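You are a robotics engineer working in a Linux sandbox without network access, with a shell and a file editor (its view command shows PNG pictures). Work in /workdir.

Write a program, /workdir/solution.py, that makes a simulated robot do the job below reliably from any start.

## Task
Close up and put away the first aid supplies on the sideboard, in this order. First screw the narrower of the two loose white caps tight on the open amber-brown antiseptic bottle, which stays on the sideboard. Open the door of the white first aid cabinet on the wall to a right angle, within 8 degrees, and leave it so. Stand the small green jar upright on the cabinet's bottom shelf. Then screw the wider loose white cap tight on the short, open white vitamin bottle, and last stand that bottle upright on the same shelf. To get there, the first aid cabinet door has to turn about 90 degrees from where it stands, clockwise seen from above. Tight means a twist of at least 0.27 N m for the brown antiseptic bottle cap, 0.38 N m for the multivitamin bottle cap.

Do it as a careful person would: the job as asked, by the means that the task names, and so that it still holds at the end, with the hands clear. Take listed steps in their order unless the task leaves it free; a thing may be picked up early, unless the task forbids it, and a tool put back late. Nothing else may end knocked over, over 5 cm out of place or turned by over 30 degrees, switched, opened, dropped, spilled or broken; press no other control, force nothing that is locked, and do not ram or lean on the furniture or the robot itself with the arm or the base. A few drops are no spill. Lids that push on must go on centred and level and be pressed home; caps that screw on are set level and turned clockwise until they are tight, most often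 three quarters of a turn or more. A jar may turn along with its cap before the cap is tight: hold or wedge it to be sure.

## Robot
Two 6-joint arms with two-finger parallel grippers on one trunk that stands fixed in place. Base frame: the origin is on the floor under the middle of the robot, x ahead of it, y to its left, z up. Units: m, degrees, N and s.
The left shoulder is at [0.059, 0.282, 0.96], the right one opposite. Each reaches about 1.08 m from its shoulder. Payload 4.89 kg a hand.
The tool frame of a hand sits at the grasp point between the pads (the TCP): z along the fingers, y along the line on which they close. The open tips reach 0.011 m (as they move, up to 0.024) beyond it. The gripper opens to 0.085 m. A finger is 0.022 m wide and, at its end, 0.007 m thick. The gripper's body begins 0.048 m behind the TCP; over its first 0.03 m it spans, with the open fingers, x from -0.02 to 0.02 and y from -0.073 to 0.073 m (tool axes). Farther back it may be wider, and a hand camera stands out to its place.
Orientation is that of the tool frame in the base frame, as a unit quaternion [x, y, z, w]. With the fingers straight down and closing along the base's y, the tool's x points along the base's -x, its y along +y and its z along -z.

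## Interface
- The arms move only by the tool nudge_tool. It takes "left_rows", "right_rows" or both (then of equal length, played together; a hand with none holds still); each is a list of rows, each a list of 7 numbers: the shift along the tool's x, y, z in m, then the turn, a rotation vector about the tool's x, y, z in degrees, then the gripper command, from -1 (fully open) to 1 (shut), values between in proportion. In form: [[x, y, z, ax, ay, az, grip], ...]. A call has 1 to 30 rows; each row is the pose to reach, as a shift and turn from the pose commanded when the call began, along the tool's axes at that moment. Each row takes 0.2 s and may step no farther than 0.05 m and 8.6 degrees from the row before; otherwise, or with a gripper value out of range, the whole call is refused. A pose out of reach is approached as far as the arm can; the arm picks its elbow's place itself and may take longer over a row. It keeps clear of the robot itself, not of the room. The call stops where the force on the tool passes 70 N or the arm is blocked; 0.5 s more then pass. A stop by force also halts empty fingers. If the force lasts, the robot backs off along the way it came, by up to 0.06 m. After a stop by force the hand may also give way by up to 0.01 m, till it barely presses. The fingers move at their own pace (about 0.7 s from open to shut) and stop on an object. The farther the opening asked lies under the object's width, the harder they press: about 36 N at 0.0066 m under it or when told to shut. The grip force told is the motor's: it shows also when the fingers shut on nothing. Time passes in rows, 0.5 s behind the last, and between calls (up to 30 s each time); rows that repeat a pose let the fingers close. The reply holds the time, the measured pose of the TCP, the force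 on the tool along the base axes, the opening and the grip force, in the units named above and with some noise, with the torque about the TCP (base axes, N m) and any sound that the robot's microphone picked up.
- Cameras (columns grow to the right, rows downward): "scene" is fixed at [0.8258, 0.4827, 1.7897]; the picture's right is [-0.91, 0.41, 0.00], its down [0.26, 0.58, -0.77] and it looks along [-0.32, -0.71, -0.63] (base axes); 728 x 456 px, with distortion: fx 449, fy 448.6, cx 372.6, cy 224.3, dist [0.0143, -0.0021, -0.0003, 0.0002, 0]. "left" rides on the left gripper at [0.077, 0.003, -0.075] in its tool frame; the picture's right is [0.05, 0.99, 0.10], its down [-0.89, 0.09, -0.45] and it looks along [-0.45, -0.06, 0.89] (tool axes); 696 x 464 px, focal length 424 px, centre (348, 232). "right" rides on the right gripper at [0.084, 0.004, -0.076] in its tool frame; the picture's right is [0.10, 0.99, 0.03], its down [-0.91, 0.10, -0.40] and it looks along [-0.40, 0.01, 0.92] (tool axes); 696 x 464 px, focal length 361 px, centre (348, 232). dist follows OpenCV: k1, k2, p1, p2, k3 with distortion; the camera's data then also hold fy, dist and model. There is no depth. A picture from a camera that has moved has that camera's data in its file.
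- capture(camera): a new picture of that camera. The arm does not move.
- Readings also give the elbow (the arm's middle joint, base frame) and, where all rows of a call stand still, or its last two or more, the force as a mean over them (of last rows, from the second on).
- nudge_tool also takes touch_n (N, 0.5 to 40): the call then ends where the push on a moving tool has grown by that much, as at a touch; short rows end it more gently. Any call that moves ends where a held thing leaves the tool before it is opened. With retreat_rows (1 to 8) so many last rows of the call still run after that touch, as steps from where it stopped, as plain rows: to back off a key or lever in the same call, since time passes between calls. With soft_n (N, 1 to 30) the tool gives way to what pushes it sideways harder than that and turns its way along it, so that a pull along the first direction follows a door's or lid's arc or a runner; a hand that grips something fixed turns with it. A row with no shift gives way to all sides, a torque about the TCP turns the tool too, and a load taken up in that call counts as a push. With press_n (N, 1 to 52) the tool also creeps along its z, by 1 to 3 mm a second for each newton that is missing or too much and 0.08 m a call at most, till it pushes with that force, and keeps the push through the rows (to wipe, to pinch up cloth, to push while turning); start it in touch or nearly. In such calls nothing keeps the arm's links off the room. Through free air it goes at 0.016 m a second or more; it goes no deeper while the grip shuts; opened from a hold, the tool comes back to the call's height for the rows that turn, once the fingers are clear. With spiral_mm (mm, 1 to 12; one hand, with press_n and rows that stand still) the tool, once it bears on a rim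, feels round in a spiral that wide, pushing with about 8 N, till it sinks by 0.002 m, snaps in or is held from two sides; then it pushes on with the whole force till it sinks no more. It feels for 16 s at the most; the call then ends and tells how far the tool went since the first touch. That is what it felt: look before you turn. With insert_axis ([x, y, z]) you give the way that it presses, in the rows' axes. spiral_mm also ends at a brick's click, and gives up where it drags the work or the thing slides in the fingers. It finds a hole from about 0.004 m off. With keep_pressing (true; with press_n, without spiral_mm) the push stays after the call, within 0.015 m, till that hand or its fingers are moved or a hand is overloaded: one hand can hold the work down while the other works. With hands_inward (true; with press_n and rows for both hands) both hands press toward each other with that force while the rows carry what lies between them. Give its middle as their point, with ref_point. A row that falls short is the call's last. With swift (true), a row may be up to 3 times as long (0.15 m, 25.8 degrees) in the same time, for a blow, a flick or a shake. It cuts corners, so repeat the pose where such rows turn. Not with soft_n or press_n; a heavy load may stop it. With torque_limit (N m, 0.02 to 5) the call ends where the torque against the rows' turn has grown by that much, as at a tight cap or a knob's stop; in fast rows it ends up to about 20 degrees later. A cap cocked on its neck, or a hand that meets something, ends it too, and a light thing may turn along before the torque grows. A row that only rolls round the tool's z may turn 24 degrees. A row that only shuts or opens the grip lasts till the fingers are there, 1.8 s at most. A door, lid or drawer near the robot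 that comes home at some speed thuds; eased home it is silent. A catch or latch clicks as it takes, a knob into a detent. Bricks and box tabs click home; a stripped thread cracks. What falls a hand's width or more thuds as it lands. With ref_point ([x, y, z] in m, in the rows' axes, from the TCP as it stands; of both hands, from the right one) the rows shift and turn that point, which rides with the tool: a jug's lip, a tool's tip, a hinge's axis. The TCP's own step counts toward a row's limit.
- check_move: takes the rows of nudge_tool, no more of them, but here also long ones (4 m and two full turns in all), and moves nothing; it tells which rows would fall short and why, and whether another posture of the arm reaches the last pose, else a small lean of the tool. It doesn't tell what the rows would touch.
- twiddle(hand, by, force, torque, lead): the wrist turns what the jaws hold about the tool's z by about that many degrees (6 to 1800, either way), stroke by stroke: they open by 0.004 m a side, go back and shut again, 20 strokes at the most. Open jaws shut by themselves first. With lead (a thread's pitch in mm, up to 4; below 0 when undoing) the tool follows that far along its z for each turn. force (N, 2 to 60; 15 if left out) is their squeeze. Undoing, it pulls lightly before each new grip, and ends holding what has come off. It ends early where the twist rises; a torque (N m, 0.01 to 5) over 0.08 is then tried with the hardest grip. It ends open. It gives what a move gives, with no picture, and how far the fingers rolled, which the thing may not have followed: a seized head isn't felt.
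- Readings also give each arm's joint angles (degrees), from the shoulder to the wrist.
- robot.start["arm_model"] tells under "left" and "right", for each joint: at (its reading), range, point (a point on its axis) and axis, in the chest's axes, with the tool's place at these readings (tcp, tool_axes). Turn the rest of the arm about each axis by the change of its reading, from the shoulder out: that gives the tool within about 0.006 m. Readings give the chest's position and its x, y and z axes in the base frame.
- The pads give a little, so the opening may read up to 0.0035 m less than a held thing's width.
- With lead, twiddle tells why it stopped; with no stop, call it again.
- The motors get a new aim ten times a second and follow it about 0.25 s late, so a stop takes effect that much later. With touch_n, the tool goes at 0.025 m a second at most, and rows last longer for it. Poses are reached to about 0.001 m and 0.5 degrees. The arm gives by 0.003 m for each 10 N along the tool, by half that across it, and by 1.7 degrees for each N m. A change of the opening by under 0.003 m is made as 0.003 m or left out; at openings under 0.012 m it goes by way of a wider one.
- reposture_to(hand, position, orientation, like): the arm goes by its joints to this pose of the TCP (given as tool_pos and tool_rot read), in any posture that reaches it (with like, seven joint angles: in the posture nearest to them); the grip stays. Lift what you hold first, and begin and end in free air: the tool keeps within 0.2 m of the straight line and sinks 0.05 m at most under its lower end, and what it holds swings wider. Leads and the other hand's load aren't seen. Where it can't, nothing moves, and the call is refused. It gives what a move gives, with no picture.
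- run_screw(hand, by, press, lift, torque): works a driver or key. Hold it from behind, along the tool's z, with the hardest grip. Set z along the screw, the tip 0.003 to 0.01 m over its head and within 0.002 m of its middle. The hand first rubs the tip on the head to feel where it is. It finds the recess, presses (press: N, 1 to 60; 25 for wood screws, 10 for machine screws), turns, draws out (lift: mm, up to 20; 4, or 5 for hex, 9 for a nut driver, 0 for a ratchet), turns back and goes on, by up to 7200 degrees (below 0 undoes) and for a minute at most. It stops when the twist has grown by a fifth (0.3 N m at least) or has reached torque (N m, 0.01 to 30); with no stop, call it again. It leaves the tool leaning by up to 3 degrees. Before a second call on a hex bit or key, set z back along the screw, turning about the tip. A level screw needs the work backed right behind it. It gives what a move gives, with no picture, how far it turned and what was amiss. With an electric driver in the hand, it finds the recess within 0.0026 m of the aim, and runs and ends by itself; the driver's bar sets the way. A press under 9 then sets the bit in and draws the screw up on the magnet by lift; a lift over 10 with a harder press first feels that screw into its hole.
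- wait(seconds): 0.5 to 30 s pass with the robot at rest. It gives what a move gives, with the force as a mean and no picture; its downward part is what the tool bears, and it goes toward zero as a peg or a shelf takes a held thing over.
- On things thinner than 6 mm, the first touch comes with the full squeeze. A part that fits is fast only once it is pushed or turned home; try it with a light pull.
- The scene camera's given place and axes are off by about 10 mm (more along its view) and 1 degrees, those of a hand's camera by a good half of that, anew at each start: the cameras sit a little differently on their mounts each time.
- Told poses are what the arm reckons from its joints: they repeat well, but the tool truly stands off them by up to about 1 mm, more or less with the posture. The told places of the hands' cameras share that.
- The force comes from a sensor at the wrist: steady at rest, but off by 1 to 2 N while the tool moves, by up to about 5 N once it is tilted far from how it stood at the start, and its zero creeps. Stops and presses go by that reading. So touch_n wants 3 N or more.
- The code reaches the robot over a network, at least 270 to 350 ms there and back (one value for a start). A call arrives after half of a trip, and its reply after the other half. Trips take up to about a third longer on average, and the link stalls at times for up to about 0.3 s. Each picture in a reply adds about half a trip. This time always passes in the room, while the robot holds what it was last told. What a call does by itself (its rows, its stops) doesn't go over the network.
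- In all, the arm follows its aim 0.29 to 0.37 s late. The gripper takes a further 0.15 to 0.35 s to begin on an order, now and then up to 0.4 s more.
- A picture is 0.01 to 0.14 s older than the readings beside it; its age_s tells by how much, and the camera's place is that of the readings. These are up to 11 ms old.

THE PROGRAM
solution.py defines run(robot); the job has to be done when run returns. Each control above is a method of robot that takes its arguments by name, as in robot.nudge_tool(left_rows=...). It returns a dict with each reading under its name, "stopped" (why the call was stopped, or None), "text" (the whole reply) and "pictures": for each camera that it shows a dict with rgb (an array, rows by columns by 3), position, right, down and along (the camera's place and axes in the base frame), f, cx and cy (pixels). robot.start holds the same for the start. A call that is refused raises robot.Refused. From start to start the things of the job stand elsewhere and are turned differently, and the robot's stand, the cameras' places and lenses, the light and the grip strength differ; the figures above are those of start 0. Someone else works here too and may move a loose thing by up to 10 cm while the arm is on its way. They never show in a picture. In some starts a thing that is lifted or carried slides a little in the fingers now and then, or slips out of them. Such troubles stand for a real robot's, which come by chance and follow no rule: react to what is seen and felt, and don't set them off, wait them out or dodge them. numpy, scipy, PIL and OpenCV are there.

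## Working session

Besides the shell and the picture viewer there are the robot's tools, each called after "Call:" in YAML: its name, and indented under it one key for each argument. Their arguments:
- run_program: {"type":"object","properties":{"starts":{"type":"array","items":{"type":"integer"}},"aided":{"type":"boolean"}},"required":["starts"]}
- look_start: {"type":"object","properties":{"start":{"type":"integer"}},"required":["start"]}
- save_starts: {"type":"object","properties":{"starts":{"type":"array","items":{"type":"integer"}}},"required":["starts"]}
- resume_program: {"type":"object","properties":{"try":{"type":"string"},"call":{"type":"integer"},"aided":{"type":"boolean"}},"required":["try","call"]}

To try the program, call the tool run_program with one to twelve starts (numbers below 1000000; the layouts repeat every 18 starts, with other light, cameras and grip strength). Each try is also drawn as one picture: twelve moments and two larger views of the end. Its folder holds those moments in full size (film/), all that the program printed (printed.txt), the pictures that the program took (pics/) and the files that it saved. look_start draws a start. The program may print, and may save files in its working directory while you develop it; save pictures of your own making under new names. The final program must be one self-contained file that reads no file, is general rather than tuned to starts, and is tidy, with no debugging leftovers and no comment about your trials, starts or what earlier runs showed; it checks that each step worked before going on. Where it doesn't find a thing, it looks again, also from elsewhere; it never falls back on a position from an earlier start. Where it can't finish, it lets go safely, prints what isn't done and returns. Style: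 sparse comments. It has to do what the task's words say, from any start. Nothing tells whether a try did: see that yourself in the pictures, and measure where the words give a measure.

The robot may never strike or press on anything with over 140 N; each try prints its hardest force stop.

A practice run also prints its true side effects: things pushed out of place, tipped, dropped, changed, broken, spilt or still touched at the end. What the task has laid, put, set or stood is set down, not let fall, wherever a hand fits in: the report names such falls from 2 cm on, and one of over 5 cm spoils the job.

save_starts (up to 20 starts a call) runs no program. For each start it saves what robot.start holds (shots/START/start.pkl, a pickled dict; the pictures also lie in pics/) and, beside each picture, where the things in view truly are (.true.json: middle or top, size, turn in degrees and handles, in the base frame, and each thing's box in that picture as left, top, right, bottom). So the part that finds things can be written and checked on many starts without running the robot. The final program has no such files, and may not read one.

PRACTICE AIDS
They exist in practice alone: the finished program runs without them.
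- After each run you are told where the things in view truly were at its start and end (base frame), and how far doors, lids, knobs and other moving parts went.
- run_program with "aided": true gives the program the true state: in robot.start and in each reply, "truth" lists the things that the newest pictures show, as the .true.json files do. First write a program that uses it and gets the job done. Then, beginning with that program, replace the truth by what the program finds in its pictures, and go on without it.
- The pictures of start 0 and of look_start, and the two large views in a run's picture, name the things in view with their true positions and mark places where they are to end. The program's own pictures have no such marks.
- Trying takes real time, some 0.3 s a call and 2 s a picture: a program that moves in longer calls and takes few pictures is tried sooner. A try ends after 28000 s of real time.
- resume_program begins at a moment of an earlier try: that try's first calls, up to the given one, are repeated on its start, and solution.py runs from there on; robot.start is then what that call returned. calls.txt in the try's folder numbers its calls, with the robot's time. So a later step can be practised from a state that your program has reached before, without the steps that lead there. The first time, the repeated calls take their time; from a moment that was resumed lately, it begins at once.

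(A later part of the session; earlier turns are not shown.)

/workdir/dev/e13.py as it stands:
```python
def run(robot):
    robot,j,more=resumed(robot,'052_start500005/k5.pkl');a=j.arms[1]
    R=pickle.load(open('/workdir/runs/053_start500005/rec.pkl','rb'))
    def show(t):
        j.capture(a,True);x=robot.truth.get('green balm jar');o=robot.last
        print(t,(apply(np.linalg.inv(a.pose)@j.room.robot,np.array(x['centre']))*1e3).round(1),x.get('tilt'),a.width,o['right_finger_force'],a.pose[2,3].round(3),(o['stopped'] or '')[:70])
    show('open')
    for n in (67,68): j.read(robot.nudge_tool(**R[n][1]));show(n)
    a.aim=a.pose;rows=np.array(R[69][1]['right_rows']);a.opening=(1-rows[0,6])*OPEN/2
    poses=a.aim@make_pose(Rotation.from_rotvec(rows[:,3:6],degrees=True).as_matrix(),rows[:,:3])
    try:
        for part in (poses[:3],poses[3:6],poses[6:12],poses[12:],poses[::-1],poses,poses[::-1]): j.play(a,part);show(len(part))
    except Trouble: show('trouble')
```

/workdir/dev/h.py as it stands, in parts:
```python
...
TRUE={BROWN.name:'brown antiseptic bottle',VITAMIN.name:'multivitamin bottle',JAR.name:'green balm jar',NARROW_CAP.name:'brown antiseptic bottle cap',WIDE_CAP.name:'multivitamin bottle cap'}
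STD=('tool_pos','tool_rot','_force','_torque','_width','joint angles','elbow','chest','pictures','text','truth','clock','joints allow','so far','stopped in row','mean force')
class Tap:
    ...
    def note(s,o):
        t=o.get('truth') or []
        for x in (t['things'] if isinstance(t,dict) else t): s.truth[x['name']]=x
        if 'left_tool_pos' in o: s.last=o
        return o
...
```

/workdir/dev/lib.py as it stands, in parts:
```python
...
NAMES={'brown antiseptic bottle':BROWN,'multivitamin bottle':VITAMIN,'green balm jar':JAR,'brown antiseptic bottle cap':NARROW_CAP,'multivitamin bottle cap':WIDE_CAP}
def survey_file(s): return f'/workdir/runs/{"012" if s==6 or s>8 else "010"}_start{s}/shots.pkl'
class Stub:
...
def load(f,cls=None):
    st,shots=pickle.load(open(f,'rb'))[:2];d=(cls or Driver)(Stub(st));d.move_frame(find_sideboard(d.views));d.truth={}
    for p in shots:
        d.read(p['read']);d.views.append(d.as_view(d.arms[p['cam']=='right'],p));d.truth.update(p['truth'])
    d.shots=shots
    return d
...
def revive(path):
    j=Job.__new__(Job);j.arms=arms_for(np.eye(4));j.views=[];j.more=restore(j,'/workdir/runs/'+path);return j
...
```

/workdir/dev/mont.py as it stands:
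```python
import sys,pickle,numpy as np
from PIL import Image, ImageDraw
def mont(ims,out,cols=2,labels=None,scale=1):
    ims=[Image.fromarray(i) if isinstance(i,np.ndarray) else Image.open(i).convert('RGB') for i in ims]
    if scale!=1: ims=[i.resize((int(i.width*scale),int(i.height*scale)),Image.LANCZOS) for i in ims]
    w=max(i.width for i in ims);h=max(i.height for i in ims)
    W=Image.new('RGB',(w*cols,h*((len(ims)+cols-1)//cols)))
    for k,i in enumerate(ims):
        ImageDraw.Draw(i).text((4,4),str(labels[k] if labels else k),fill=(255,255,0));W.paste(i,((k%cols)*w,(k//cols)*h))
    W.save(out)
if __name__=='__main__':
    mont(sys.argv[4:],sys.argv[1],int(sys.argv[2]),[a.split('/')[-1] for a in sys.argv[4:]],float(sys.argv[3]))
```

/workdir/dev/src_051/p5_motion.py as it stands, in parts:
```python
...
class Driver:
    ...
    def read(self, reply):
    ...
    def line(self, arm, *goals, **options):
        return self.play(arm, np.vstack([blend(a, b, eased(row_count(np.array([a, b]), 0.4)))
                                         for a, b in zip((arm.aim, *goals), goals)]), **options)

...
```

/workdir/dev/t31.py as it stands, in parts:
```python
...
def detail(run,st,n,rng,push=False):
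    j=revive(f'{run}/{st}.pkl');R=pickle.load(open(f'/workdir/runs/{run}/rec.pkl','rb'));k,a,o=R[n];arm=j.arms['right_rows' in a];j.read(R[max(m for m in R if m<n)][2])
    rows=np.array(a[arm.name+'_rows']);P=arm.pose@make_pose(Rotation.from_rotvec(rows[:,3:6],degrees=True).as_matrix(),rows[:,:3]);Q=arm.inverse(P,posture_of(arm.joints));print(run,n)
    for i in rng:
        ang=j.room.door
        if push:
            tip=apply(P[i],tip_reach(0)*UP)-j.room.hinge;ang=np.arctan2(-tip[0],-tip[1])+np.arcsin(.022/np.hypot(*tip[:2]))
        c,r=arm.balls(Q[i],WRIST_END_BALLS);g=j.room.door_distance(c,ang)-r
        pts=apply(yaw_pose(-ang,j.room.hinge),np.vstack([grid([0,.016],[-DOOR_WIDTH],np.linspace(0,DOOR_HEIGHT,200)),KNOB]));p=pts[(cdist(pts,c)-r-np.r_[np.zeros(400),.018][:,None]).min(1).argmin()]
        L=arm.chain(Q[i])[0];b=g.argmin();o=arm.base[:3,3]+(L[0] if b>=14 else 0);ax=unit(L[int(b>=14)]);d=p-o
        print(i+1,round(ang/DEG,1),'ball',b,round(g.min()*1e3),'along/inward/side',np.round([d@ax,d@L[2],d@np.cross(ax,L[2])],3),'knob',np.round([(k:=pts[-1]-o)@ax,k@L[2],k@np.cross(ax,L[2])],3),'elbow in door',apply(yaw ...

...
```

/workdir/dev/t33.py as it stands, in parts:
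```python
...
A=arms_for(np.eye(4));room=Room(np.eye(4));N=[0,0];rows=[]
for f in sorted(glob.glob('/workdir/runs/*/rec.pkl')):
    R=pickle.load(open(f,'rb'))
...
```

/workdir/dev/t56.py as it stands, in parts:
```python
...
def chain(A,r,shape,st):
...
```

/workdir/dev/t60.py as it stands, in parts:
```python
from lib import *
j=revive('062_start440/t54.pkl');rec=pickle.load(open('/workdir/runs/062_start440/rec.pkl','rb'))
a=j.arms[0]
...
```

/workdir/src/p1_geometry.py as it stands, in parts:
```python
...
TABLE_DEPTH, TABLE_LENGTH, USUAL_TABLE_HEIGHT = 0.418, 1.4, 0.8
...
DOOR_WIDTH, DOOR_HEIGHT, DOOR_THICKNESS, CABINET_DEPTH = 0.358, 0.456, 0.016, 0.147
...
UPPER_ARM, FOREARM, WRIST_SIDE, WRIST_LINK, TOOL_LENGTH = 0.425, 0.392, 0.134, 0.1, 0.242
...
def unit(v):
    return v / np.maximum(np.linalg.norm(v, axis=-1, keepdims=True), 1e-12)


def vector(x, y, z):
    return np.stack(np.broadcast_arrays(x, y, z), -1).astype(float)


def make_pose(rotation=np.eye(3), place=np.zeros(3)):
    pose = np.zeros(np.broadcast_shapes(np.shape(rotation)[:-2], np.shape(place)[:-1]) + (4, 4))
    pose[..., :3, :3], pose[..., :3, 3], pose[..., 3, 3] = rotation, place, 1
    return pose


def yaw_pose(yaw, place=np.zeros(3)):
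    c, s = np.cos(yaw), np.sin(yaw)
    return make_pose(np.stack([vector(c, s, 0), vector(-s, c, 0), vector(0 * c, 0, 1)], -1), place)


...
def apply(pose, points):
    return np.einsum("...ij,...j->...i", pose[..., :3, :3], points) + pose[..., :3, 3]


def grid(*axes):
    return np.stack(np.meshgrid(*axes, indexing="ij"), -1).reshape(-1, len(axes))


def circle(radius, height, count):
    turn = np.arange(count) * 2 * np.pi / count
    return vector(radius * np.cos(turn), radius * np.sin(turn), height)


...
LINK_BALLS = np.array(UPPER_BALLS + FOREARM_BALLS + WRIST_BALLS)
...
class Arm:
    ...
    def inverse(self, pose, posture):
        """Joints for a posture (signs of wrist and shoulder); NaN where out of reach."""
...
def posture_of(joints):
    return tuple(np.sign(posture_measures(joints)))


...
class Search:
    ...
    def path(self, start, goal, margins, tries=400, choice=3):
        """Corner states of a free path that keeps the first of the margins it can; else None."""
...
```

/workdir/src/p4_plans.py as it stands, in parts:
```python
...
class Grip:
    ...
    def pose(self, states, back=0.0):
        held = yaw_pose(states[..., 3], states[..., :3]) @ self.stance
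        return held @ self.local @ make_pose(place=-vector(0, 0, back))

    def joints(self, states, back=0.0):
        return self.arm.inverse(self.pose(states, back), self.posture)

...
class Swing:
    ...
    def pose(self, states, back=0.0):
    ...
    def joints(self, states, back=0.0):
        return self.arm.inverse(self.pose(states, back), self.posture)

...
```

```bash
cd /workdir; cat src/p4_plans.py
```

```text
# ---------------------------------------------------------------- planning

POSTURES = {(1, 1): 0, (-1, 1): 0.1, (1, -1): 1, (-1, -1): 1}
YAWS = np.arange(-180, 180, 10) * DEG
STANDOFF, LIFT, EXTRA_MOVE, DOOR_TARGET = 0.07, 0.01, 2.5, 91 * DEG

# Ways to take each thing: (pitch of the hand in degrees, camera above or below, height, cost).
CAP_GRIPS = ((90, -1, 0.0025, 0), (80, -1, 0.0044, 0.4), (70, -1, 0.0062, 0.9), (55, -1, 0.0086, 2.0),
             (80, 1, 0.0044, 0.5), (70, 1, 0.0062, 1.0), (55, 1, 0.0086, 2.1),
             (45, 1, 0.0103, 4), (45, -1, 0.0103, 4))
BROWN_GRIPS = ((3, 1, 0.06, 0), (12, 1, 0.048, 0), (10, 1, 0.075, 0.3), (24, 1, 0.045, 0.2), (30, 1, 0.072, 0.5),
               (28, -1, 0.058, 0), (22, -1, 0.075, 0.2), (35, -1, 0.072, 0.2))
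VITAMIN_GRIPS = ((8, 1, 0.05, 0), (15, 1, 0.04, 0), (25, 1, 0.045, 0.3), (28, -1, 0.051, 0.1),
                 (36, -1, 0.038, 0.1), (24, -1, 0.057, 0.4))
JAR_GRIPS = ((21, 1, 0.027, 0), (30, 1, 0.022, 0), (37, -1, 0.025, 0.1), (48, -1, 0.022, 0), (60, 1, 0.024, 0.2),
             (80, -1, 0.024, 0.2), (29, -1, 0.023, 0.3))
GRIPS = {BROWN: BROWN_GRIPS, BROWN_THREAD.closed: BROWN_GRIPS, NARROW_CAP: CAP_GRIPS, JAR: JAR_GRIPS,
         VITAMIN: VITAMIN_GRIPS, VITAMIN_THREAD.closed: (*VITAMIN_GRIPS, (15, 1, 0.09, 3)), WIDE_CAP: CAP_GRIPS}


@dataclass(frozen=True, eq=False)
class Grip:
    """How a hand holds a thing. A state is the thing's foot and the hand's heading: x, y, z, yaw."""
    arm: Arm
    posture: tuple
    shape: Shape
    local: np.ndarray
    radius: float
    cost: float
    fallen: bool = False

    @property
    def opening(self):
        return round(2 * self.shape.radius + 0.014, 3)

    @cached_property
    def load(self):
        levels = np.linspace(0.006, self.shape.height - 0.003, int(self.shape.height / 0.03) + 2)
        centres = np.vstack([circle(self.shape.radius - 0.005, z, LOAD_RING) for z in levels])
        return np.column_stack([apply(np.linalg.inv(self.local), centres), np.full(len(centres), 0.007)])

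    @property
    def stance(self):
        return self.shape.fallen if self.fallen else np.eye(4)

    def stance_in(self, state):
        return yaw_pose(state[3] * self.fallen) @ self.stance

    def placed(self, room, state):
        return room.with_thing(self.shape, state[:3], state[3] if self.fallen else None)

    def pose(self, states, back=0.0):
        held = yaw_pose(states[..., 3], states[..., :3]) @ self.stance
        return held @ self.local @ make_pose(place=-vector(0, 0, back))

    def joints(self, states, back=0.0):
        return self.arm.inverse(self.pose(states, back), self.posture)

    def state(self, pose, near):
        held = pose @ np.linalg.inv(self.stance @ self.local)
        return np.append(held[:3, 3], near[3] + wrapped(np.arctan2(held[1, 0], held[0, 0]) - near[3]))


@dataclass(frozen=True)
class Move:
    """A thing is taken at `start`, carried along `path` and lowered to `goal`.

    Where it arrives in another posture, the joints of `change` replace the first leg of the path.
    """
    grip: Grip
    start: np.ndarray
    path: list
    goal: np.ndarray
    arrival: Grip = None
    change: list = None

    def legs(self, start):
        lift = ([start, self.path[0]], self.grip.joints)
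        if self.change is None:
            return [lift, (self.path[:], self.grip.joints)]
        return [lift, (self.change, np.asarray), (self.path[1:], self.arrival.joints)]

    def undone(self, shape):
        return Move(replace(self.grip, shape=shape), self.goal, self.path[::-1], self.start)


@dataclass(frozen=True)
class Swing:
    """A hand moves the door by its knob or pushes its inside. A state is door angle and slant."""
    arm: Arm
    posture: tuple
    hinge: np.ndarray
    pushes: bool
    roll: int

    def pose(self, states, back=0.0):
        angle, slant = states[..., 0], states[..., 1]
        if self.pushes:
            touch = vector(DOOR_THICKNESS + 0.011 * np.abs(np.sin(slant)) + 0.4 * back, 0.04 - DOOR_WIDTH, 0.06)
            at, behind = yaw_pose(slant + np.pi, touch), tip_reach(0) + 0.3 * back
        else:
            at, behind = yaw_pose(slant, KNOB), 0.01 + back
        hand = make_pose(np.column_stack([self.roll * LEFT, self.roll * UP, AHEAD]), vector(-behind, 0, 0))
        return yaw_pose(-angle, self.hinge) @ at @ hand

    def joints(self, states, back=0.0):
        return self.arm.inverse(self.pose(states, back), self.posture)

    @property
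    def opening(self):
        return NARROW if self.pushes else 0.05


@lru_cache(None)
def grips_of(shape, arm, pinching=False):
    """The usual grips or, for a thing on its side, pinches with the fingertips at any slant."""
    grips, pinches = [], grid(range(-60, 61, 12), (1, -1), (0.22 * shape.height, 0.45 * shape.height), [0])
    for posture, (pitch, camera, height, cost) in itertools.product(POSTURES, pinches if pinching else GRIPS[shape]):
        z = vector(np.cos(pitch * DEG), 0, -np.sin(pitch * DEG))
        x = camera * np.cross(z, LEFT)
        by_tips = pinching or shape in CAPS
        behind = tip_reach(2 * shape.radius) * z - 0.008 * z[0] ** 2 * AHEAD if by_tips else 0.007 * z
        local = make_pose(np.column_stack([x, np.cross(z, x), z]), height * UP - behind)
        radius = shape.radius_at(height + np.array([-0.006, 0])).max()
        grips.append(Grip(arm, posture, shape, local, radius, cost + POSTURES[posture]))
    return grips


def grips_for(shape, arms, pinching=False):
    return [grip for arm in arms for grip in grips_of(shape, arm, pinching)]


def headings(feet, yaws=YAWS):
    feet = np.reshape(feet, (-1, 3))
    return np.column_stack([np.repeat(feet, len(yaws), 0), np.tile(yaws, len(feet))])


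def raised(states, by):
    return states + (0, 0, by, 0)


def way_in(goals, lift=LIFT):
    """States that lead from outside the cabinet to just over the goals."""
    inward = vector(np.cos(goals[..., 3]), np.sin(goals[..., 3]), 0) @ np.eye(3, 4)
    return np.linspace(raised(goals, lift) - 0.09 * inward, raised(goals, lift), 5)


def wrapped(angle):
    return (angle + np.pi) % (2 * np.pi) - np.pi


def strain(gaps, joints):
    """Cost of poses that are close to something or to a singularity; infinite where not free."""
    cost = (3 * ramp(gaps, 0.02, 0.003) ** 2 + ramp(np.abs(joints[..., 4]), 25 * DEG, 12 * DEG)
            + ramp(joints[..., 2], 30 * DEG, 14 * DEG)
            + ramp(np.minimum(joints - JOINT_LOW, JOINT_HIGH - joints) - JOINT_RESERVE, 5 * DEG, 0).max(-1))
    return np.where(gaps > 0.003, cost, np.inf)


def run_strain(space, joints, door=None):
    """Strain of short runs of poses, which lie along the first axis."""
    gaps = np.where(np.abs(np.diff(joints, axis=0)).max((0, -1)) < 0.6, 1.0, -1.0)
    for row in joints:
        gaps = np.minimum(gaps, space.clearance(np.where(gaps[..., None] > 0.003, row, np.nan), door))
    return strain(gaps, joints).max(0)


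def pairs(grip, starts, taking, goals, leaving, turn=None):
    """For each goal the cheapest start, with that turn between them if one is given: (cost, grip, start, goal)."""
    best, usable = np.argsort(taking)[:min(np.isfinite(taking).sum(), 300)], np.isfinite(leaving)
    if not len(best):
        return []
    starts, goals = starts[best], goals[usable]
    sweep = cdist(grip.joints(goals), grip.joints(starts), "chebyshev")
    total = (grip.cost + leaving[usable, None] + taking[best] + np.where(sweep < 2.4, 0.4 * sweep, np.inf)
             + 2 * cdist(goals[:, :3], starts[:, :3]))
    if turn is not None:
        total[np.abs(wrapped(goals[:, 3:] - starts[:, 3] - turn)) > 6 * DEG] = np.inf
    starts = starts[total.argmin(1)]
    goals = np.column_stack([goals[:, :3], starts[:, 3] + wrapped(goals[:, 3] - starts[:, 3])])
    return [(cost, grip, start, goal) for cost, start, goal in zip(total.min(1), starts, goals) if cost < np.inf]


class Planner:
    """Works out how to do each step in a given room, with idle arms at rest.

    A plan is a list of shifts on the sideboard that prepare the step, and a list of the step's own moves.
    """

    def __init__(self, arms, room):
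        self.arms, self.room = arms, room
        self.ease, self.shifts = lru_cache(self.ease), lru_cache(self.shifts)

    def within(self, room):
        return Planner(self.arms, room)

    def after(self, *moves):
        things = {**self.room.things, **{move.grip.shape: move.goal[:3] for move in moves}}
        return self.within(replace(self.room, things=things))

    def space(self, arm, width, room=None, beside=None, **options):
        other = self.arms[arm is self.arms[0]]
        return Space(arm, room or self.room, width, beside or other.balls(other.rest, tool_balls(NARROW)), **options)

    def access(self, grip, states, beside=None):
        """Strain of bringing the open hand round a thing, or of drawing it back."""
        space = self.space(grip.arm, grip.opening, self.room.without(grip.shape), beside, low=True)
        return run_strain(space, grip.joints(states, np.linspace(0, STANDOFF, 4)[:, None]))

    def carrying(self, grip, beside=None):
        return self.space(grip.arm, 2 * grip.shape.radius, self.room.without(grip.shape), beside,
                          load=grip.load, low=True, lean=(180 if grip.fallen or grip.shape in CAPS else 70) * DEG)

    def reachable(self, hand, state, room=None, beside=None):
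        space = self.space(hand.arm, hand.opening, room, beside)
        return joint_path(space, hand.arm.rest, hand.joints(state, STANDOFF), quick=True) is not None

    def lifted(self, grip, state, height, beside=None):
        """The state straight above another, as near to that height as there is room."""
        states = state + np.outer(np.linspace(LIFT, np.clip(height, LIFT, 0.1), 19), np.eye(4)[2])
        gaps = self.carrying(grip, beside).clearance(grip.joints(states))
        free = np.logical_and.accumulate(gaps > min(gaps[0] - 0.001, 0.014))
        return states[-1 if free.all() else max(free.sum() - 3, 0)]

    def route(self, grip, start, goal, ending=None, beside=None):
        """A move that lifts the thing no higher than it must; else None."""
        if np.allclose(start, goal):
            free = self.reachable(grip, goal, grip.placed(self.room, goal))
            return Move(grip, start, [], goal) if free else None
        ending = ending or [raised(goal, LIFT)]
        lifted, last = self.lifted(grip, start, ending[0][2], beside), ending[0]
        for extra in (0, 0.04, 0.16):
            low = np.minimum.reduce([lifted, last, (0.04 - TABLE_DEPTH, 0.04, 1, 9)]) - (0, 0, 0, 0.9)
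            high = np.maximum.reduce([lifted, last, (-0.1, 0.5, 0, -9)]) + (0, 0, extra, 0.9)
            search = Search(self.carrying(grip, beside), low, high, (1, 1, 1, 0.3), grip.joints)
            if path := search.path(lifted, last, (0.016, 0.007), 120):
                free = all(self.reachable(grip, end, grip.placed(self.room, end), beside) for end in (start, goal))
                return Move(grip, start, path + ending[1:], goal) if free else None
        return None

    def reposturing(self, grip, start, goal, ending, arrival):
        """A move for a closed thing, during which it tilts or the arm changes its posture; else None."""
        lifted, space = self.lifted(grip, start, ending[0][2]), self.carrying(grip)
        change = first(joint_path(replace(space, low=False, lean=share * space.lean),
                                  grip.joints(lifted), arrival.joints(ending[0])) for share in (0.6, 1))
        if change and self.reachable(grip, start, grip.placed(self.room, start)):
            return Move(grip, start, [lifted] + ending, goal, arrival, change)
        return None

    def spots(self, shape):
        """States of a thing where it stands and at all free spots, with a cost for those near the edge."""
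        feet = grid(np.arange(0.012 + shape.radius - TABLE_DEPTH, -0.15, 0.025), np.arange(0.04, 0.58, 0.03), [0])
        gaps = self.room.without(shape).loose_distance(feet[:, None] + vector(0, 0, [0.005, 0.05, 0.1]))
        states = headings(np.vstack([self.room.where(shape), feet[gaps.min(1) > shape.radius + 0.015]]))
        return states, 1.2 * ramp(np.minimum(states[:, 0] + TABLE_DEPTH, states[:, 1]) - shape.radius, 0.06, 0.01)

    def ease(self, shape):
        """The states at a thing's spots, and their strain for each grip."""
        states, brink = self.spots(shape)
        return states, {grip: self.access(grip, states) + brink for grip in grips_for(shape, self.arms)}

    def shifts(self, shape):
        """For each free spot, the ways to bring a thing there."""
        (states, ease), ways = self.ease(shape), {}
        for grip, costs in ease.items():
            for option in pairs(grip, states[:len(YAWS)], costs[:len(YAWS)], states, costs):
                ways.setdefault(tuple(option[3][:3]), []).append(option)
        return ways

    def takings(self, shape, mover):
        """As `ease`, but with what it costs the planner `mover` to shift the thing to each spot first."""
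        states, ease = self.ease(shape)
        extra = [min((option[0] for option in mover.shifts(shape).get(tuple(foot), [])), default=np.inf)
                 for foot in states[len(YAWS)::len(YAWS), :3]]
        extra = np.repeat(np.append(0, np.add(extra, EXTRA_MOVE)), len(YAWS))
        return states, {grip: costs + extra for grip, costs in ease.items()}

    def shift(self, shape, foot, turn=None):
        """A list of the move, if one is needed, that brings a thing to a place; None if none can."""
        if np.array_equal(foot, self.room.things[shape]):
            return []
        starts, goals, options = headings(self.room.things[shape]), headings(foot), []
        for grip in grips_for(shape, self.arms):
            taking, leaving = self.access(grip, starts), self.access(grip, goals)
            options += cheapest(pairs(grip, starts, taking, goals, leaving, turn), 1)
        move = first(self.route(*option[1:]) for option in cheapest(options, 4))
        return move and [move]

    def returning(self, shape, trail):
        """The plan to bring a thing to the first within reach of these places, each with its turn."""
        moves = first(self.shift(shape, earlier[:3], earlier[3]) for earlier in trail)
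        return moves and ([], moves)

    def righting(self, shape, lying):
        """The plan to stand up a thing that lies in this state, or else to lay it where that can be done."""
        return (lying is not None and self.tipping(shape, lying, False)) or self.tipping(shape, lying, True)

    def tipping(self, shape, lying, on_side):
        """The plan to set a thing upright or on its side. It lies in the state given or, with None, is upturned."""
        (goals, onward), fallen, options = self.spots(shape), lying is not None, []
        starts = lying[None] if fallen else headings(self.room.where(shape))
        if on_side:
            next_starts = goals if fallen else goals + (0, 0, 0, np.pi)
            onward += np.min([self.access(replace(grip, fallen=True), next_starts) + POSTURES[grip.posture]
                              + standing.min() for grip, standing in self.ease(shape)[1].items()], 0)
        grips = [replace(grip, fallen=fallen) for grip in grips_for(shape, self.arms, fallen and on_side)]
        takings = {grip: self.access(grip, starts) + POSTURES[grip.posture] for grip in grips}
        easiest = cheapest([(taking.min(), grip) for grip, taking in takings.items()], 30)
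        for (_, grip), posture in itertools.product(easiest, POSTURES):
            arrival = replace(grip, posture=posture, fallen=on_side)
            sweep = np.nan_to_num(cdist(arrival.joints(goals), grip.joints(starts), "chebyshev"))
            costs = (takings[grip] + (self.access(arrival, goals) + onward)[:, None] + sweep
                     + 2 * cdist(goals[:, :3], starts[:, :3]))
            goal, start = np.unravel_index(costs.argmin(), costs.shape)
            lopsided = abs((grip.stance - arrival.stance)[2] @ grip.local[:, 2])
            cost = costs.min() + 3 * lopsided + (posture != grip.posture)
            options.append((cost, grip, starts[start], goals[goal], arrival))
        top = min(2.5 * shape.height, 0.08)
        move = first(self.reposturing(grip, start, goal, [self.lifted(arrival, goal, top), raised(goal, LIFT)], arrival)
                     for _, grip, start, goal, arrival in cheapest(options, 12))
        return move and ([], [move])

    def shelf_ease(self, shape):
        """States of a thing on the bottom shelf, and for each grip the strain of putting it there."""
        places = grid(shape.radius + np.array([0.031, 0.04]), np.arange(-0.32, -0.05, 0.0075), [SHELF_TOP])
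        goals, ease = headings(self.room.hinge + places, np.arange(-54, 55, 6) * DEG), {}
        for grip in grips_for(shape, self.arms):
            release = self.access(grip, raised(goals, 0.002))
            joints = np.where(np.isfinite(release)[:, None], grip.joints(way_in(goals)), np.nan)
            ease[grip] = (release + run_strain(self.carrying(grip), joints)) / 2
        return goals, ease

    def entry(self, grip, goal):
        """The way into the cabinet, as high as there is room, in case the thing hangs low in the fingers."""
        lifts = np.linspace(LIFT, 0.024, 5)
        ways = np.stack([way_in(goal, lift) for lift in lifts], 1)
        return list(ways[[0, -1], np.argmin(run_strain(self.carrying(grip), grip.joints(ways)) - 150 * lifts)])

    def shelving(self, shape, later=None, mover=None):
        """The plan to stand a thing on the bottom shelf, leaving a good place for a later one."""
        mover, options, crowding = mover or self, [], 0
        (starts, takings), (goals, ease) = self.takings(shape, mover), self.shelf_ease(shape)
        if later:
            others, costs = self.shelf_ease(later)
            costs = np.min([grip.cost + strains for grip, strains in costs.items()], 0)
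            apart = np.abs(goals[:, 1:2] - others[:, 1])
            crowding = np.minimum((costs + np.interp(apart, (0, 0.075, 0.09), (50, 2, 0))).min(1), 50)
        for (arrival, leaving), variety in itertools.product(ease.items(), (0, 1, 1, 2)):
            leaving, spice = leaving + crowding, variety * (1 + 3 * RANDOM.random(len(starts)))
            options += cheapest(pairs(arrival, starts, takings[arrival] + spice, goals, leaving), 1)
            for grip, taking in takings.items():
                if grip.arm is arrival.arm and np.array_equal(grip.local, arrival.local):
                    options.append((3 * EXTRA_MOVE + grip.cost + (taking + spice).min() + leaving.min(),
                                    grip, starts[(taking + spice).argmin()], goals[leaving.argmin()], arrival))
        for _, grip, start, goal, *arrival in cheapest(options, 16):
            ending = self.entry(*arrival or [grip], goal)
            move = (self.reposturing if arrival else self.route)(grip, start, goal, ending, *arrival)
            if move and (shifts := mover.shift(shape, start[:3])) is not None:
                return shifts, [move]
        return None

    def staging(self, shape, later):
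        """The plan for the shelf with its shifts made now, before the open door is in their way."""
        return self.within(replace(self.room, door=DOOR_TARGET)).shelving(shape, later, self)

    def turning(self, thread, grip, foot, beside):
        """The best clockwise stroke round a bottle's axis: (cost, grip, start, end)."""
        states = headings(foot + thread.seat * UP)
        joints = grip.joints(states + np.outer([-0.003, 0, 0], np.eye(4)[2])[:, None], [[0], [0.03], [STANDOFF]])
        room = self.room.without(thread.cap)
        costs = run_strain(self.space(grip.arm, grip.opening, room, beside), joints)
        steady = np.abs(joints[0] - np.roll(joints[0], -1, 0)).max(-1) < 0.6
        ahead = np.maximum.accumulate([np.roll(np.where(steady, costs, np.inf), k) for k in range(14)])
        totals = (ahead + 18 / np.arange(0.01, 14)[:, None])[3:]
        steps, best = np.unravel_index(totals.argmin(), totals.shape)
        end = states[best] - (0, 0, 0, (steps + 3) * (YAWS[1] - YAWS[0]))
        return totals.min() + 2 * grip.cost, grip, states[best], end

    def capping(self, thread):
        """The plan to bring a bottle where both hands have room, to fetch its cap if loose, and to turn it."""
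        capped = thread.closed in self.room.things
        bottle = thread.closed if capped else thread.bottle
        states, takings = self.takings(bottle, self)
        holds = [option for options in self.shifts(bottle).values() for option in options]
        for grip, costs in takings.items():
            holds += [(cost + grip.cost, grip, state, state) for cost, state in zip(costs, states) if cost < np.inf]
        bare, feet = self.within(self.room.without(bottle)), states[::len(YAWS), :3]
        lying = None if capped else headings(self.room.where(thread.cap))
        over, fetchers, screwers, headroom = headings(feet + thread.seat * UP, YAWS[::4]), {}, {}, {}
        for holder, screwer in (self.arms, self.arms[::-1]):
            grips = grips_of(thread.cap, screwer)
            fetchers[holder] = [grip for grip in grips if not capped and np.isfinite(bare.access(grip, lying)).any()]
            costs = np.array([3 * grip.cost + bare.access(grip, over).reshape(len(feet), -1).min(1) for grip in grips])
            for foot, cost in zip(feet, costs.T):
                screwers[holder, tuple(foot)] = [grips[k] for k in np.argsort(cost)[:8] if cost[k] < np.inf]
                headroom[holder, tuple(foot)] = cost.min() if capped or fetchers[holder] else np.inf
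        holds = [(cost + headroom[grip.arm, tuple(goal[:3])] - 0.4 * RANDOM.gumbel(), cost, grip, start, goal)
                 for cost, grip, start, goal in holds]
        found = []
        for _, cost, hold, start, goal in cheapest(holds, 400):
            beside = hold.arm.balls(hold.joints(goal), tool_balls(2 * bottle.radius))
            turns = cheapest([bare.turning(thread, grip, goal[:3], beside)
                              for grip in screwers[hold.arm, tuple(goal[:3])]], 1)
            held, seats = self.within(self.room.with_thing(bottle, goal[:3])), headings(goal[:3] + thread.seat * UP)
            fetches = [(0,)] if capped and turns else []
            for grip in fetchers[hold.arm] if turns else []:
                if np.isfinite(taking := held.access(grip, lying, beside)).any():
                    fetches += pairs(grip, lying, taking, seats, bare.access(grip, seats, beside))
            for fetch in cheapest(fetches, 1):
                found.append((cost + fetch[0] + turns[0][0], (hold, start, goal), fetch[1:], turns[0][1:], beside))
            if len(found) > 40:
                break
        return first(self.capping_moves(*option[1:]) for option in cheapest(found, 12))

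    def capping_moves(self, hold, fetch, turn, beside):
        moves, (screw, begin, end) = [self.route(*hold)], turn
        if fetch and all(moves):
            grip, take, seat = fetch
            hover = grip.state(grip.pose(seat, STANDOFF), seat)
            moves.append(self.after(*moves).route(grip, take, seat, [hover], beside))
        if not all(moves) or not self.after(*moves).reachable(screw, begin, None, beside):
            return None
        shifts = self.shift(moves[0].grip.shape, moves[0].start[:3])
        return None if shifts is None else (shifts, moves + [Move(screw, begin, [], end)])

    def swings(self, start, end):
        """Ways to turn the door from one angle towards another: (cost, swing, states)."""
        angles = np.linspace(start, end, int(abs(end - start) / (5 * DEG)) + 2)
        slants = np.arange(-70, 71, 7) * DEG
        states, options = grid(angles, slants).reshape(len(angles), -1, 2), []
        for arm, posture, pushes, roll in itertools.product(self.arms, POSTURES, (False, end > start > 0.3), (1, -1)):
            swing = Swing(arm, posture, self.room.hinge, pushes, roll)
            space, joints = self.space(arm, swing.opening), swing.joints(states)
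            door = angles[:, None] + 2 * DEG * pushes
            along = (strain(space.clearance(joints, door), joints) + slants ** 2) / len(angles)
            if not np.isfinite(along[0]).any():
                continue
            ends = run_strain(space, swing.joints(states, np.linspace(0, STANDOFF, 4)[:, None, None]), door) / 3
            costs, paths = POSTURES[posture] + pushes + ends[0] + slants ** 2, states[0][:, None]
            for k in range(1, len(angles)):
                change = np.abs(slants[:, None] - slants)
                smooth = (np.abs(joints[k][:, None] - joints[k - 1]).max(-1) < 0.4) & (change < 8 * DEG)
                totals = np.where(smooth, costs + 0.5 * change, np.inf)
                costs = totals.min(1) + along[k]
                paths = np.concatenate([paths[totals.argmin(1)], states[k][:, None]], 1)
                best = np.argmin(costs + ends[k])
                options.append((costs[best] + ends[k, best], swing, paths[best]))
        return cheapest(options, len(options))

    def opening(self, target):
        """The next swing of the door: all the way, or to where another swing can finish."""
        def usable(swing, states):
            return all(self.reachable(swing, state, replace(self.room, door=state[0])) for state in states[[0, -1]])

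        @lru_cache(None)
        def finish(angle):
            whole = [option for option in self.swings(angle, target) if option[2][-1, 0] == target]
            return first(option for option in whole[:4] if usable(*option[1:])) or (np.inf,)

        if finish(self.room.door)[1:]:
            return finish(self.room.door)[1:]
        parts = [(cost + finish(states[-1, 0])[0], swing, states) for cost, swing, states
                 in self.swings(self.room.door, target) if len(states) % 2 and states[-1, 0] < target - 0.2]
        return first(option[1:] for option in cheapest(parts, 6) if usable(*option[1:]))


def cheapest(options, count):
    return sorted((option for option in options if option[0] < np.inf), key=lambda option: option[0])[:count]


def first(results):
    return next(filter(None, results), None)
```

```bash
cd /workdir; for r in 024_start0 024_start11 029_start312 029_start313 046_start415; do echo == $r; grep "leant\|^kept\|^angle" runs/$r/log.txt | cut -c1-150 | tr '\n' '|' | sed 's/kept //g; s/nudge_tool//g; s/stopped in row//g' | cut -c1-1500; echo; done
```

```text
== 024_start0
k0 call 24 t 76|k1 call 87 t 291|k2 call 102 t 335|k3 call 102 t 335|angle 92.4 [-0.75 -0.05 0.5 ]|k4 call 119 t 424|k5 call 123 t 445|k6 call 144 t 514|k7 call 195 t 692|k8 call 217 t 766|angle 2.4 [-0.61 -0.09 0.49]|# 223  {'the right forearm leant on something, up to 5 N': ''}|t227 call 227 t 800|angle 99.2 [-0.7 -0.08 0.51]|angle 89.8 [-0.74 -0.22 0.48]|k9 call 269 t 953|

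== 024_start11
k0 call 23 t 68|k1 call 82 t 277|k2 call 82 t 277|k3 call 82 t 277|angle 0.6 [-0.76 -0.04 0.5 ]|# 98  {'stopped': ' 2 (left hand): the arm was blocked (forearm on something outside)', 'the left forearm leant on something, |t98 call 98 t 358|angle 33.8 [-0.76 -0.04 0.5 ]|angle 0.0 [-0.76 -0.04 0.5 ]|# 135  {'the left forearm leant on something, up to 19 N': '', 'stops so far': '7, the hardest at 116 N'}|# 136  {'stopped': ' 3 (left hand): the arm was blocked (forearm on something outside)', 'the left forearm leant on something,|t136 call 136 t 487|# 150  {'the right forearm leant on something, up to 14 N': '', 'hardest press of base, trunk or arm so far': '75 N', 'stops so far': '8, th|t162 call 162 t 571|t191 call 191 t 666|t218 call 218 t 755|

== 029_start312
k0 call 25 t 78|k1 call 89 t 311|k2 call 105 t 362|k3 call 120 t 427|angle 58.5 [-0.74 -0.05 0.5 ]|angle 91.2 [-0.74 -0.05 0.5 ]|k4 call 139 t 516|k5 call 141 t 523|k6 call 170 t 646|t174 call 174 t 680|angle 91.2 [-0.74 -0.05 0.5 ]|k7 call 253 t 994|# 277  {'stopped': ' 8 (left hand): the arm was blocked (forearm on something outside)', 'the left forearm leant on something,|# 280  {'stopped': ' 7 (left hand): the arm was blocked (forearm on something outside)', 'the left forearm leant on something,|t282 call 282 t 1104|angle 85.6 [-0.74 -0.05 0.5 ]|t314 call 314 t 1268|angle 85.4 [-0.74 -0.05 0.5 ]|t347 call 347 t 1467|angle 85.4 [-0.74 -0.05 0.5 ]|t366 call 366 t 1597|angle 85.4 [-0.74 -0.05 0.5 ]|t396 call 396 t 1742|

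== 029_start313
k0 call 25 t 80|k1 call 89 t 310|k2 call 106 t 360|k3 call 106 t 360|angle 27.4 [-0.44 0.21 0.52]|# 123  {'stopped': ' 12 (right hand): the arm was blocked (upper arm on something outside)', 'the right upper arm leant on som|# 124  {'the right upper arm leant on something, up to 18 N': ''}|t124 call 124 t 454|angle 31.6 [-0.51 0.23 0.51]|angle 29.6 [-0.84 -0.06 0.41]|# 165  {'stopped': ' 12 (right hand): the arm was blocked (upper arm on something outside)', 'the right upper arm leant on som|# 166  {'the right upper arm leant on something, up to 35 N': ''}|t166 call 166 t 665|angle 34.3 [-0.88 -0.09 0.47]|angle 33.9 [-0.55 0.19 0.53]|angle 93.6 [-0.37 -0.01 0.52]|k4 call 208 t 871|k5 call 211 t 884|k6 call 233 t 965|k7 call 291 t 1194|k8 call 314 t 1284|angle 91.2 [-0.39 -0.09 0.52]|k9 call 317 t 1295|

== 046_start415
angle 92.4 [-0.75 -0.05 0.5 ]|# 64  {'the left forearm leant on something, up to 4 N': ''}|angle 91.8 [-0.75 -0.05 0.5 ]|angle 91.8 [-0.75 -0.05 0.5 ]|angle 92.0 [-0.75 -0.05 0.5 ]|angle 91.6 [-0.75 -0.05 0.5 ]|r call 197 t 1188|k7 call 243 t 1345|
```

```bash
cd /workdir/dev; cat > t61.py <<'E'
from lib import *
def edges(lo,hi,step=.004):
    P=[]
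    for k in range(3):
        ax=[[lo[i],hi[i]] for i in range(3)];ax[k]=np.linspace(lo[k],hi[k],int((hi[k]-lo[k])/step)+2);P.append(grid(*ax))
    return np.vstack(P)
JOINT_RESERVE=JOINT_RESERVE*0
out=[]
runs=sorted(os.path.basename(os.path.dirname(f)) for f in glob.glob('/workdir/runs/*/rec.pkl'))
for run in runs:
    R='/workdir/runs/'+run
    if not os.path.exists(R+'/log.txt'): continue
    kept={l.split()[1]:int(l.split()[3]) for l in open(R+'/log.txt') if l.startswith('kept')}
    phases=[]
    if 'k4' in kept and 'k0' in kept: phases=[('k0',kept['k0'],kept['k3']),('k4',kept['k4'],kept.get('k8',281 if run=='029_start312' else 0) if run[:3]<'030' else 9999)]
    elif run in('046_start415',): phases=[('k7',0,9999)]
    elif run in('062_start440',): phases=[('t14',0,55)]
    elif run in('057_start500005','059_start435'): phases=[('k9',0,9999)]
    rec=pickle.load(open(R+'/rec.pkl','rb'))
    for st,lo,hi in phases:
        try: j=revive(f'{run}/{st}.pkl')
        except Exception as e: print(run,st,e);continue
        H=j.room.hinge
        pts=np.vstack([apply(yaw_pose(-j.room.door,H),edges((0,-DOOR_WIDTH,0),(DOOR_THICKNESS,0,DOOR_HEIGHT))),H+edges((DOOR_THICKNESS,-DOOR_WIDTH,0),(CABINET_DEPTH,0,DOOR_HEIGHT)),edges((-TABLE_DEPTH,0,-.02),(0,1,0),.006)])
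        prev=None
        for n in sorted(rec):
            k,args,o=rec[n]
            if lo<n<=hi and prev is not None and k=='nudge_tool':
                for a in j.arms:
                    rows=args.get(a.name+'_rows')
                    if rows is None: continue
                    j.read(prev);p0=a.pose;q0=a.joints.copy();j.read(o);rows=np.array(rows)
                    poses=p0@make_pose(Rotation.from_rotvec(rows[:,3:6],degrees=True).as_matrix(),rows[:,:3])
                    if o['stopped']: poses=poses[:max(np.linalg.norm(poses[:,:3,3]-a.pose[:3,3],axis=1).argmin()-1,0)]
                    q=a.inverse(poses,posture_of(q0)) if len(poses) and posture_of(q0)==posture_of(a.joints) else np.zeros((0,6))
                    q=np.vstack([q[np.isfinite(q).all(1)],a.joints])
                    hit=[x for x in o if 'leant' in x]
                    links,_=a.chain(q)
                    for name,org,ax in (('fore',a.base[:3,3]+links[:,0],unit(links[:,1])),('upper',a.base[:3,3]+0*links[:,0],unit(links[:,0]))):
                        Fm=np.stack([ax,links[:,2],a.side*np.cross(ax,links[:,2])],1)
                        loc=np.einsum('nij,npj->npi',Fm,pts[None]-org[:,None])
                        c=.138*(name=='upper')
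                        near=(np.hypot(loc[...,1]-c,loc[...,2])<.11+.03*(name=='upper'))&(loc[...,0]>-.12)&(loc[...,0]<.54)
                        if near.any(): out.append((run,n,a.name,name,hit,loc[near].astype(np.float32),np.nonzero(near)[0],len(q)))
            if 'left_tool_pos' in o: prev=o
pickle.dump(out,open('/tmp/near.pkl','wb'))
L=[]
for run,n,arm,name,hit,loc,rows,nq in out:
    if name=='fore':
        t=np.clip(loc[:,0],0,.392);d=np.linalg.norm(loc-vector(t,.007,0),axis=1);i=d.argmin();L.append((d[i],run,n,arm,loc[i].round(3),rows[i],nq,hit))
L.sort(key=lambda x:x[0])
for l in L[:30]: print(round(float(l[0]),4),*l[1:])
print('hits');[print(round(float(l[0]),4),*l[1:]) for l in L if l[-1]]
E
time python3 t61.py
```

```text
0.0489 024_start16 132 left [ 0.26   0.009 -0.049] 16 25 []
0.0504 024_start16 131 left [ 0.217 -0.037 -0.025] 23 25 []
0.051 030_start352 300 left [-0.016 -0.041  0.006] 5 7 []
0.0512 030_start352 302 left [-0.016 -0.041  0.006] 0 25 []
0.0515 029_start308 126 left [ 0.258 -0.014 -0.047] 5 20 []
0.0546 030_start352 152 left [-0.032 -0.028  0.026] 22 26 []
0.0546 030_start333 124 left [ 0.174 -0.045 -0.016] 6 21 []
0.0547 043_start402 162 left [-0.034 -0.028  0.025] 25 26 []
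0.0548 043_start402 166 left [-0.021 -0.043  0.006] 10 11 []
0.055 030_start333 125 left [ 0.284 -0.017 -0.05 ] 6 20 []
0.055 043_start402 163 left [-0.035 -0.028  0.025] 0 10 []
0.0555 030_start352 153 left [-0.033 -0.029  0.026] 0 17 []
0.0557 030_start352 157 left [-0.023 -0.043  0.006] 10 12 []
0.0559 025_start9 127 left [ 0.228 -0.039 -0.032] 25 29 []
0.0562 043_start398 114 left [ 0.246  0.013 -0.056] 2 24 []
0.0565 030_start352 158 left [-0.02  -0.045  0.007] 0 23 []
0.0566 043_start402 167 left [-0.018 -0.047  0.003] 0 27 []
0.0569 025_start9 129 left [ 0.227 -0.039 -0.033] 0 6 []
0.0576 024_start16 134 left [ 0.254  0.041 -0.046] 0 6 []
0.0579 024_start10 193 left [-0.027 -0.042  0.015] 23 24 []
0.0579 030_start352 297 left [-0.027 -0.041  0.017] 7 9 []
0.058 024_start10 198 left [-0.017 -0.048  0.009] 9 14 []
0.0581 043_start406 178 left [-0.03  -0.041  0.014] 20 24 []
0.0583 025_start9 164 left [ 0.221 -0.038 -0.037] 1 2 []
0.0585 043_start406 180 left [-0.029 -0.041  0.017] 0 13 []
0.0585 024_start10 195 left [-0.029 -0.041  0.015] 0 12 []
0.0587 044_start420 164 left [-0.045 -0.019  0.027] 28 29 []
0.0588 044_start420 169 left [-0.041 -0.034  0.009] 10 12 []
0.0589 043_start406 199 left [ 0.091 -0.052 -0.   ] 23 24 []
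0.0589 043_start406 200 left [ 0.091 -0.052 -0.   ] 1 2 []
hits
0.0637 029_start312 280 left [ 0.437 -0.038  0.005] 3 5 ['the left forearm leant on something, up to 65 N']
0.0652 046_start415 64 left [ 0.422  0.026 -0.054] 16 26 ['the left forearm leant on something, up to 4 N']
0.0676 062_start440 54 left [ 0.32  -0.037 -0.051] 3 4 ['the left forearm leant on something, up to 23 N']
0.0678 062_start440 55 left [ 0.321 -0.038 -0.051] 0 1 ['the left forearm leant on something, up to 74 N']
0.0719 029_start312 277 left [ 0.45  -0.034  0.009] 2 3 ['the left forearm leant on something, up to 77 N']
real	1m9.466s
user	1m5.494s
sys	0m3.427s
```

```bash
cd /workdir/dev; cat > t62.py <<'E'
from lib import *
out=pickle.load(open('/tmp/near.pkl','rb'))
def panel(name,lo,hi,c):
    S=1.3;im=np.full((300,300,3),255,np.uint8)
    P=lambda i,t:(int(150+(i-c)*1e3*S),int(150-t*1e3*S))
    for g in np.arange(-.1,.11,.02):
        cv2.line(im,P(c+g,-1),P(c+g,1),(230,230,230));cv2.line(im,P(-1,g),P(1,g),(230,230,230))
    for b in LINK_BALLS:
        if b[3]!=0: continue
        if name=='fore' and b[0]==1: al=b[1]*FOREARM
        elif name=='upper' and b[1]==0: al=b[0]*UPPER_ARM
        else: continue
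        d=max(lo-al,al-hi,0)
        if d<b[4]: cv2.circle(im,P(b[2],0),int(np.sqrt(b[4]**2-d*d)*1e3*S),(0,160,0),1)
    for want in (0,1):
      for run,n,arm,nm,hit,loc,rows,nq in out:
        if nm!=name or bool(hit)!=want: continue
        for p in loc[(loc[:,0]>lo)&(loc[:,0]<=hi)]:
            x,y=P(p[1],p[2])
            if 0<=x<300 and 0<=y<300: im[y:y+1+want,x:x+1+want]=(0,0,255) if hit else (0,0,0)
    cv2.putText(im,f'{name} {lo:.2f}..{hi:.2f}',(4,14),0,.5,(255,0,0));cv2.rectangle(im,(0,0),(299,299),(0,0,0));return im
B=[-.06,0,.06,.14,.22,.27,.30,.33,.36,.39,.42,.45,.48]
ims=[panel('fore',a,b,0) for a,b in zip(B,B[1:])]
B=[.06,.2,.3,.37,.45];ims+=[panel('upper',a,b,.138) for a,b in zip(B,B[1:])]
cv2.imwrite('/workdir/view/near.png',np.vstack([np.hstack(ims[k:k+4]) for k in range(0,16,4)]))
E
python3 t62.py
```

```text
(no output)
```

View /workdir/view/near.png

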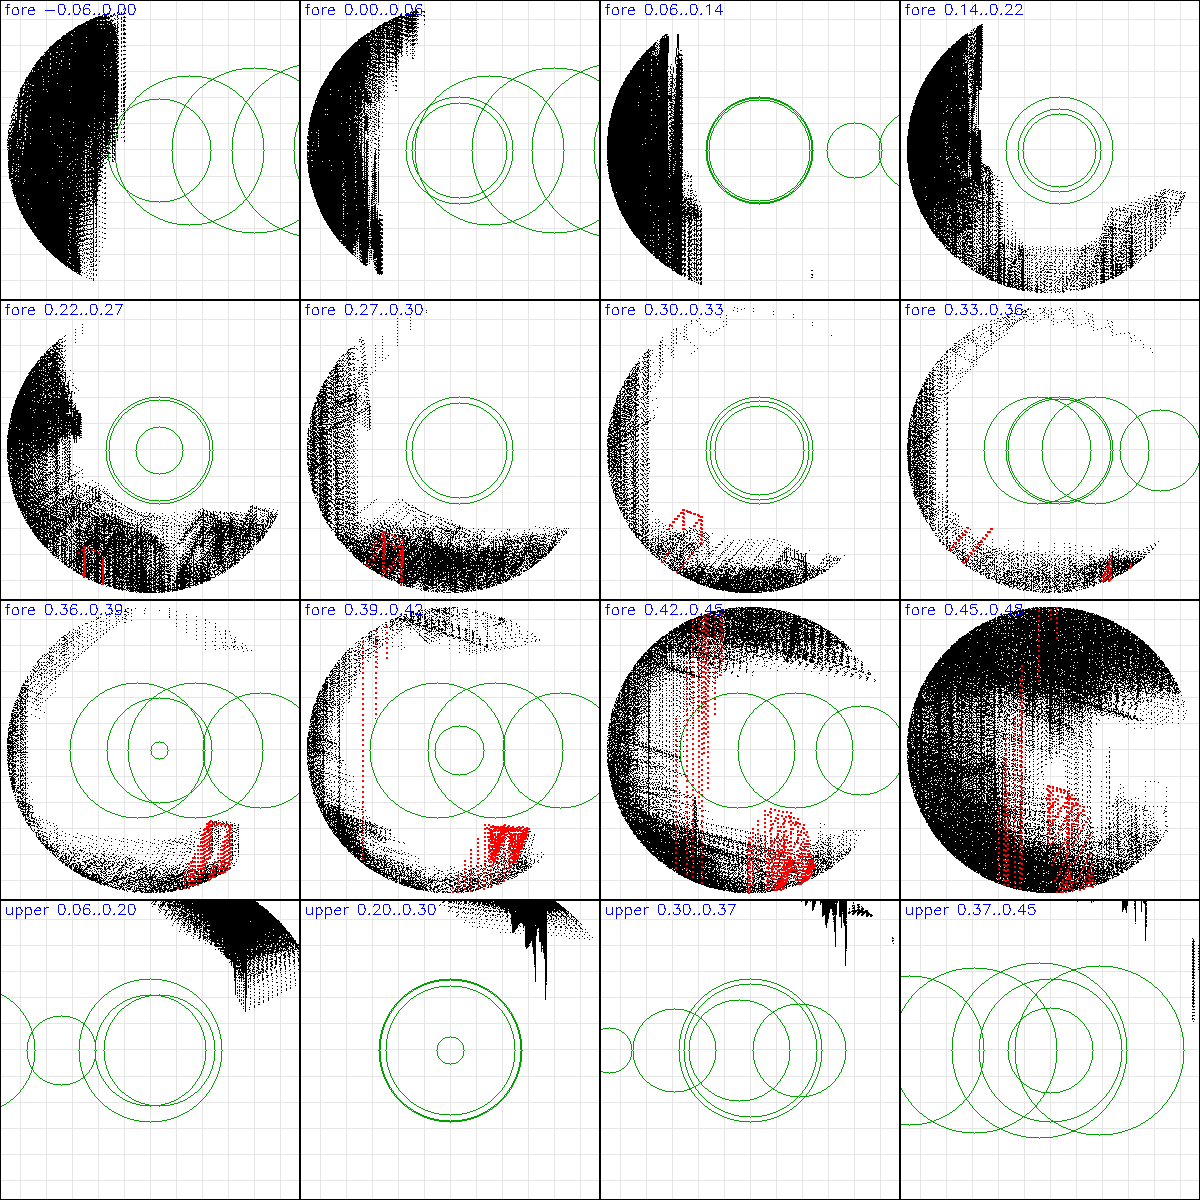

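```bash
cd /workdir/dev; cat > t63.py <<'E'
from lib import *
out=pickle.load(open('/tmp/near.pkl','rb'))
def panel(k,lo,hi):
    o=3-k;S=1.6;im=np.full((330,420,3),255,np.uint8)
    P=lambda a,t:(int(210+(a-.37)*1e3*S),int(165-t*1e3*S))
    for g in np.arange(-.2,.21,.02):
        cv2.line(im,P(.4+g,-1),P(.4+g,1),(230,230,230) if abs(g)>1e-6 else (255,180,180));cv2.line(im,P(-1,g),P(1,g),(230,230,230) if abs(g)>1e-6 else (255,180,180))
    for b in LINK_BALLS:
        if b[3]!=0 or b[0]!=1: continue
        c=np.array([b[1]*FOREARM,b[2],0]);d=max(lo-c[o],c[o]-hi,0)
        if d<b[4]: cv2.circle(im,P(c[0],c[k]),int(np.sqrt(b[4]**2-d*d)*1e3*S),(0,160,0),1)
    for want in (0,1):
      for run,n,arm,nm,hit,loc,rows,nq in out:
        if nm!='fore' or bool(hit)!=want or (run=='029_start312' and n>277): continue
        for p in loc[(loc[:,o]>lo)&(loc[:,o]<=hi)&(loc[:,0]>.23)]:
            x,y=P(p[0],p[k])
            if 0<=x<420 and 0<=y<330: im[y:y+1+want,x:x+1+want]=(0,0,255) if hit else (0,0,0)
    cv2.putText(im,f'{"inward" if o==1 else "third"} {lo:.3f}..{hi:.3f}',(4,14),0,.5,(255,0,0));cv2.rectangle(im,(0,0),(419,329),(0,0,0));return im
ims=[panel(2,a,b) for a,b in ((-.055,-.025),(-.025,.015),(.015,.06))]+[panel(1,a,b) for a,b in ((-.055,-.03),(-.03,.03),(.03,.055))]
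cv2.imwrite('/workdir/view/near2.png',np.vstack([np.hstack(ims[k:k+3]) for k in (0,3)]))
E
python3 t63.py
```

```text
(no output)
```

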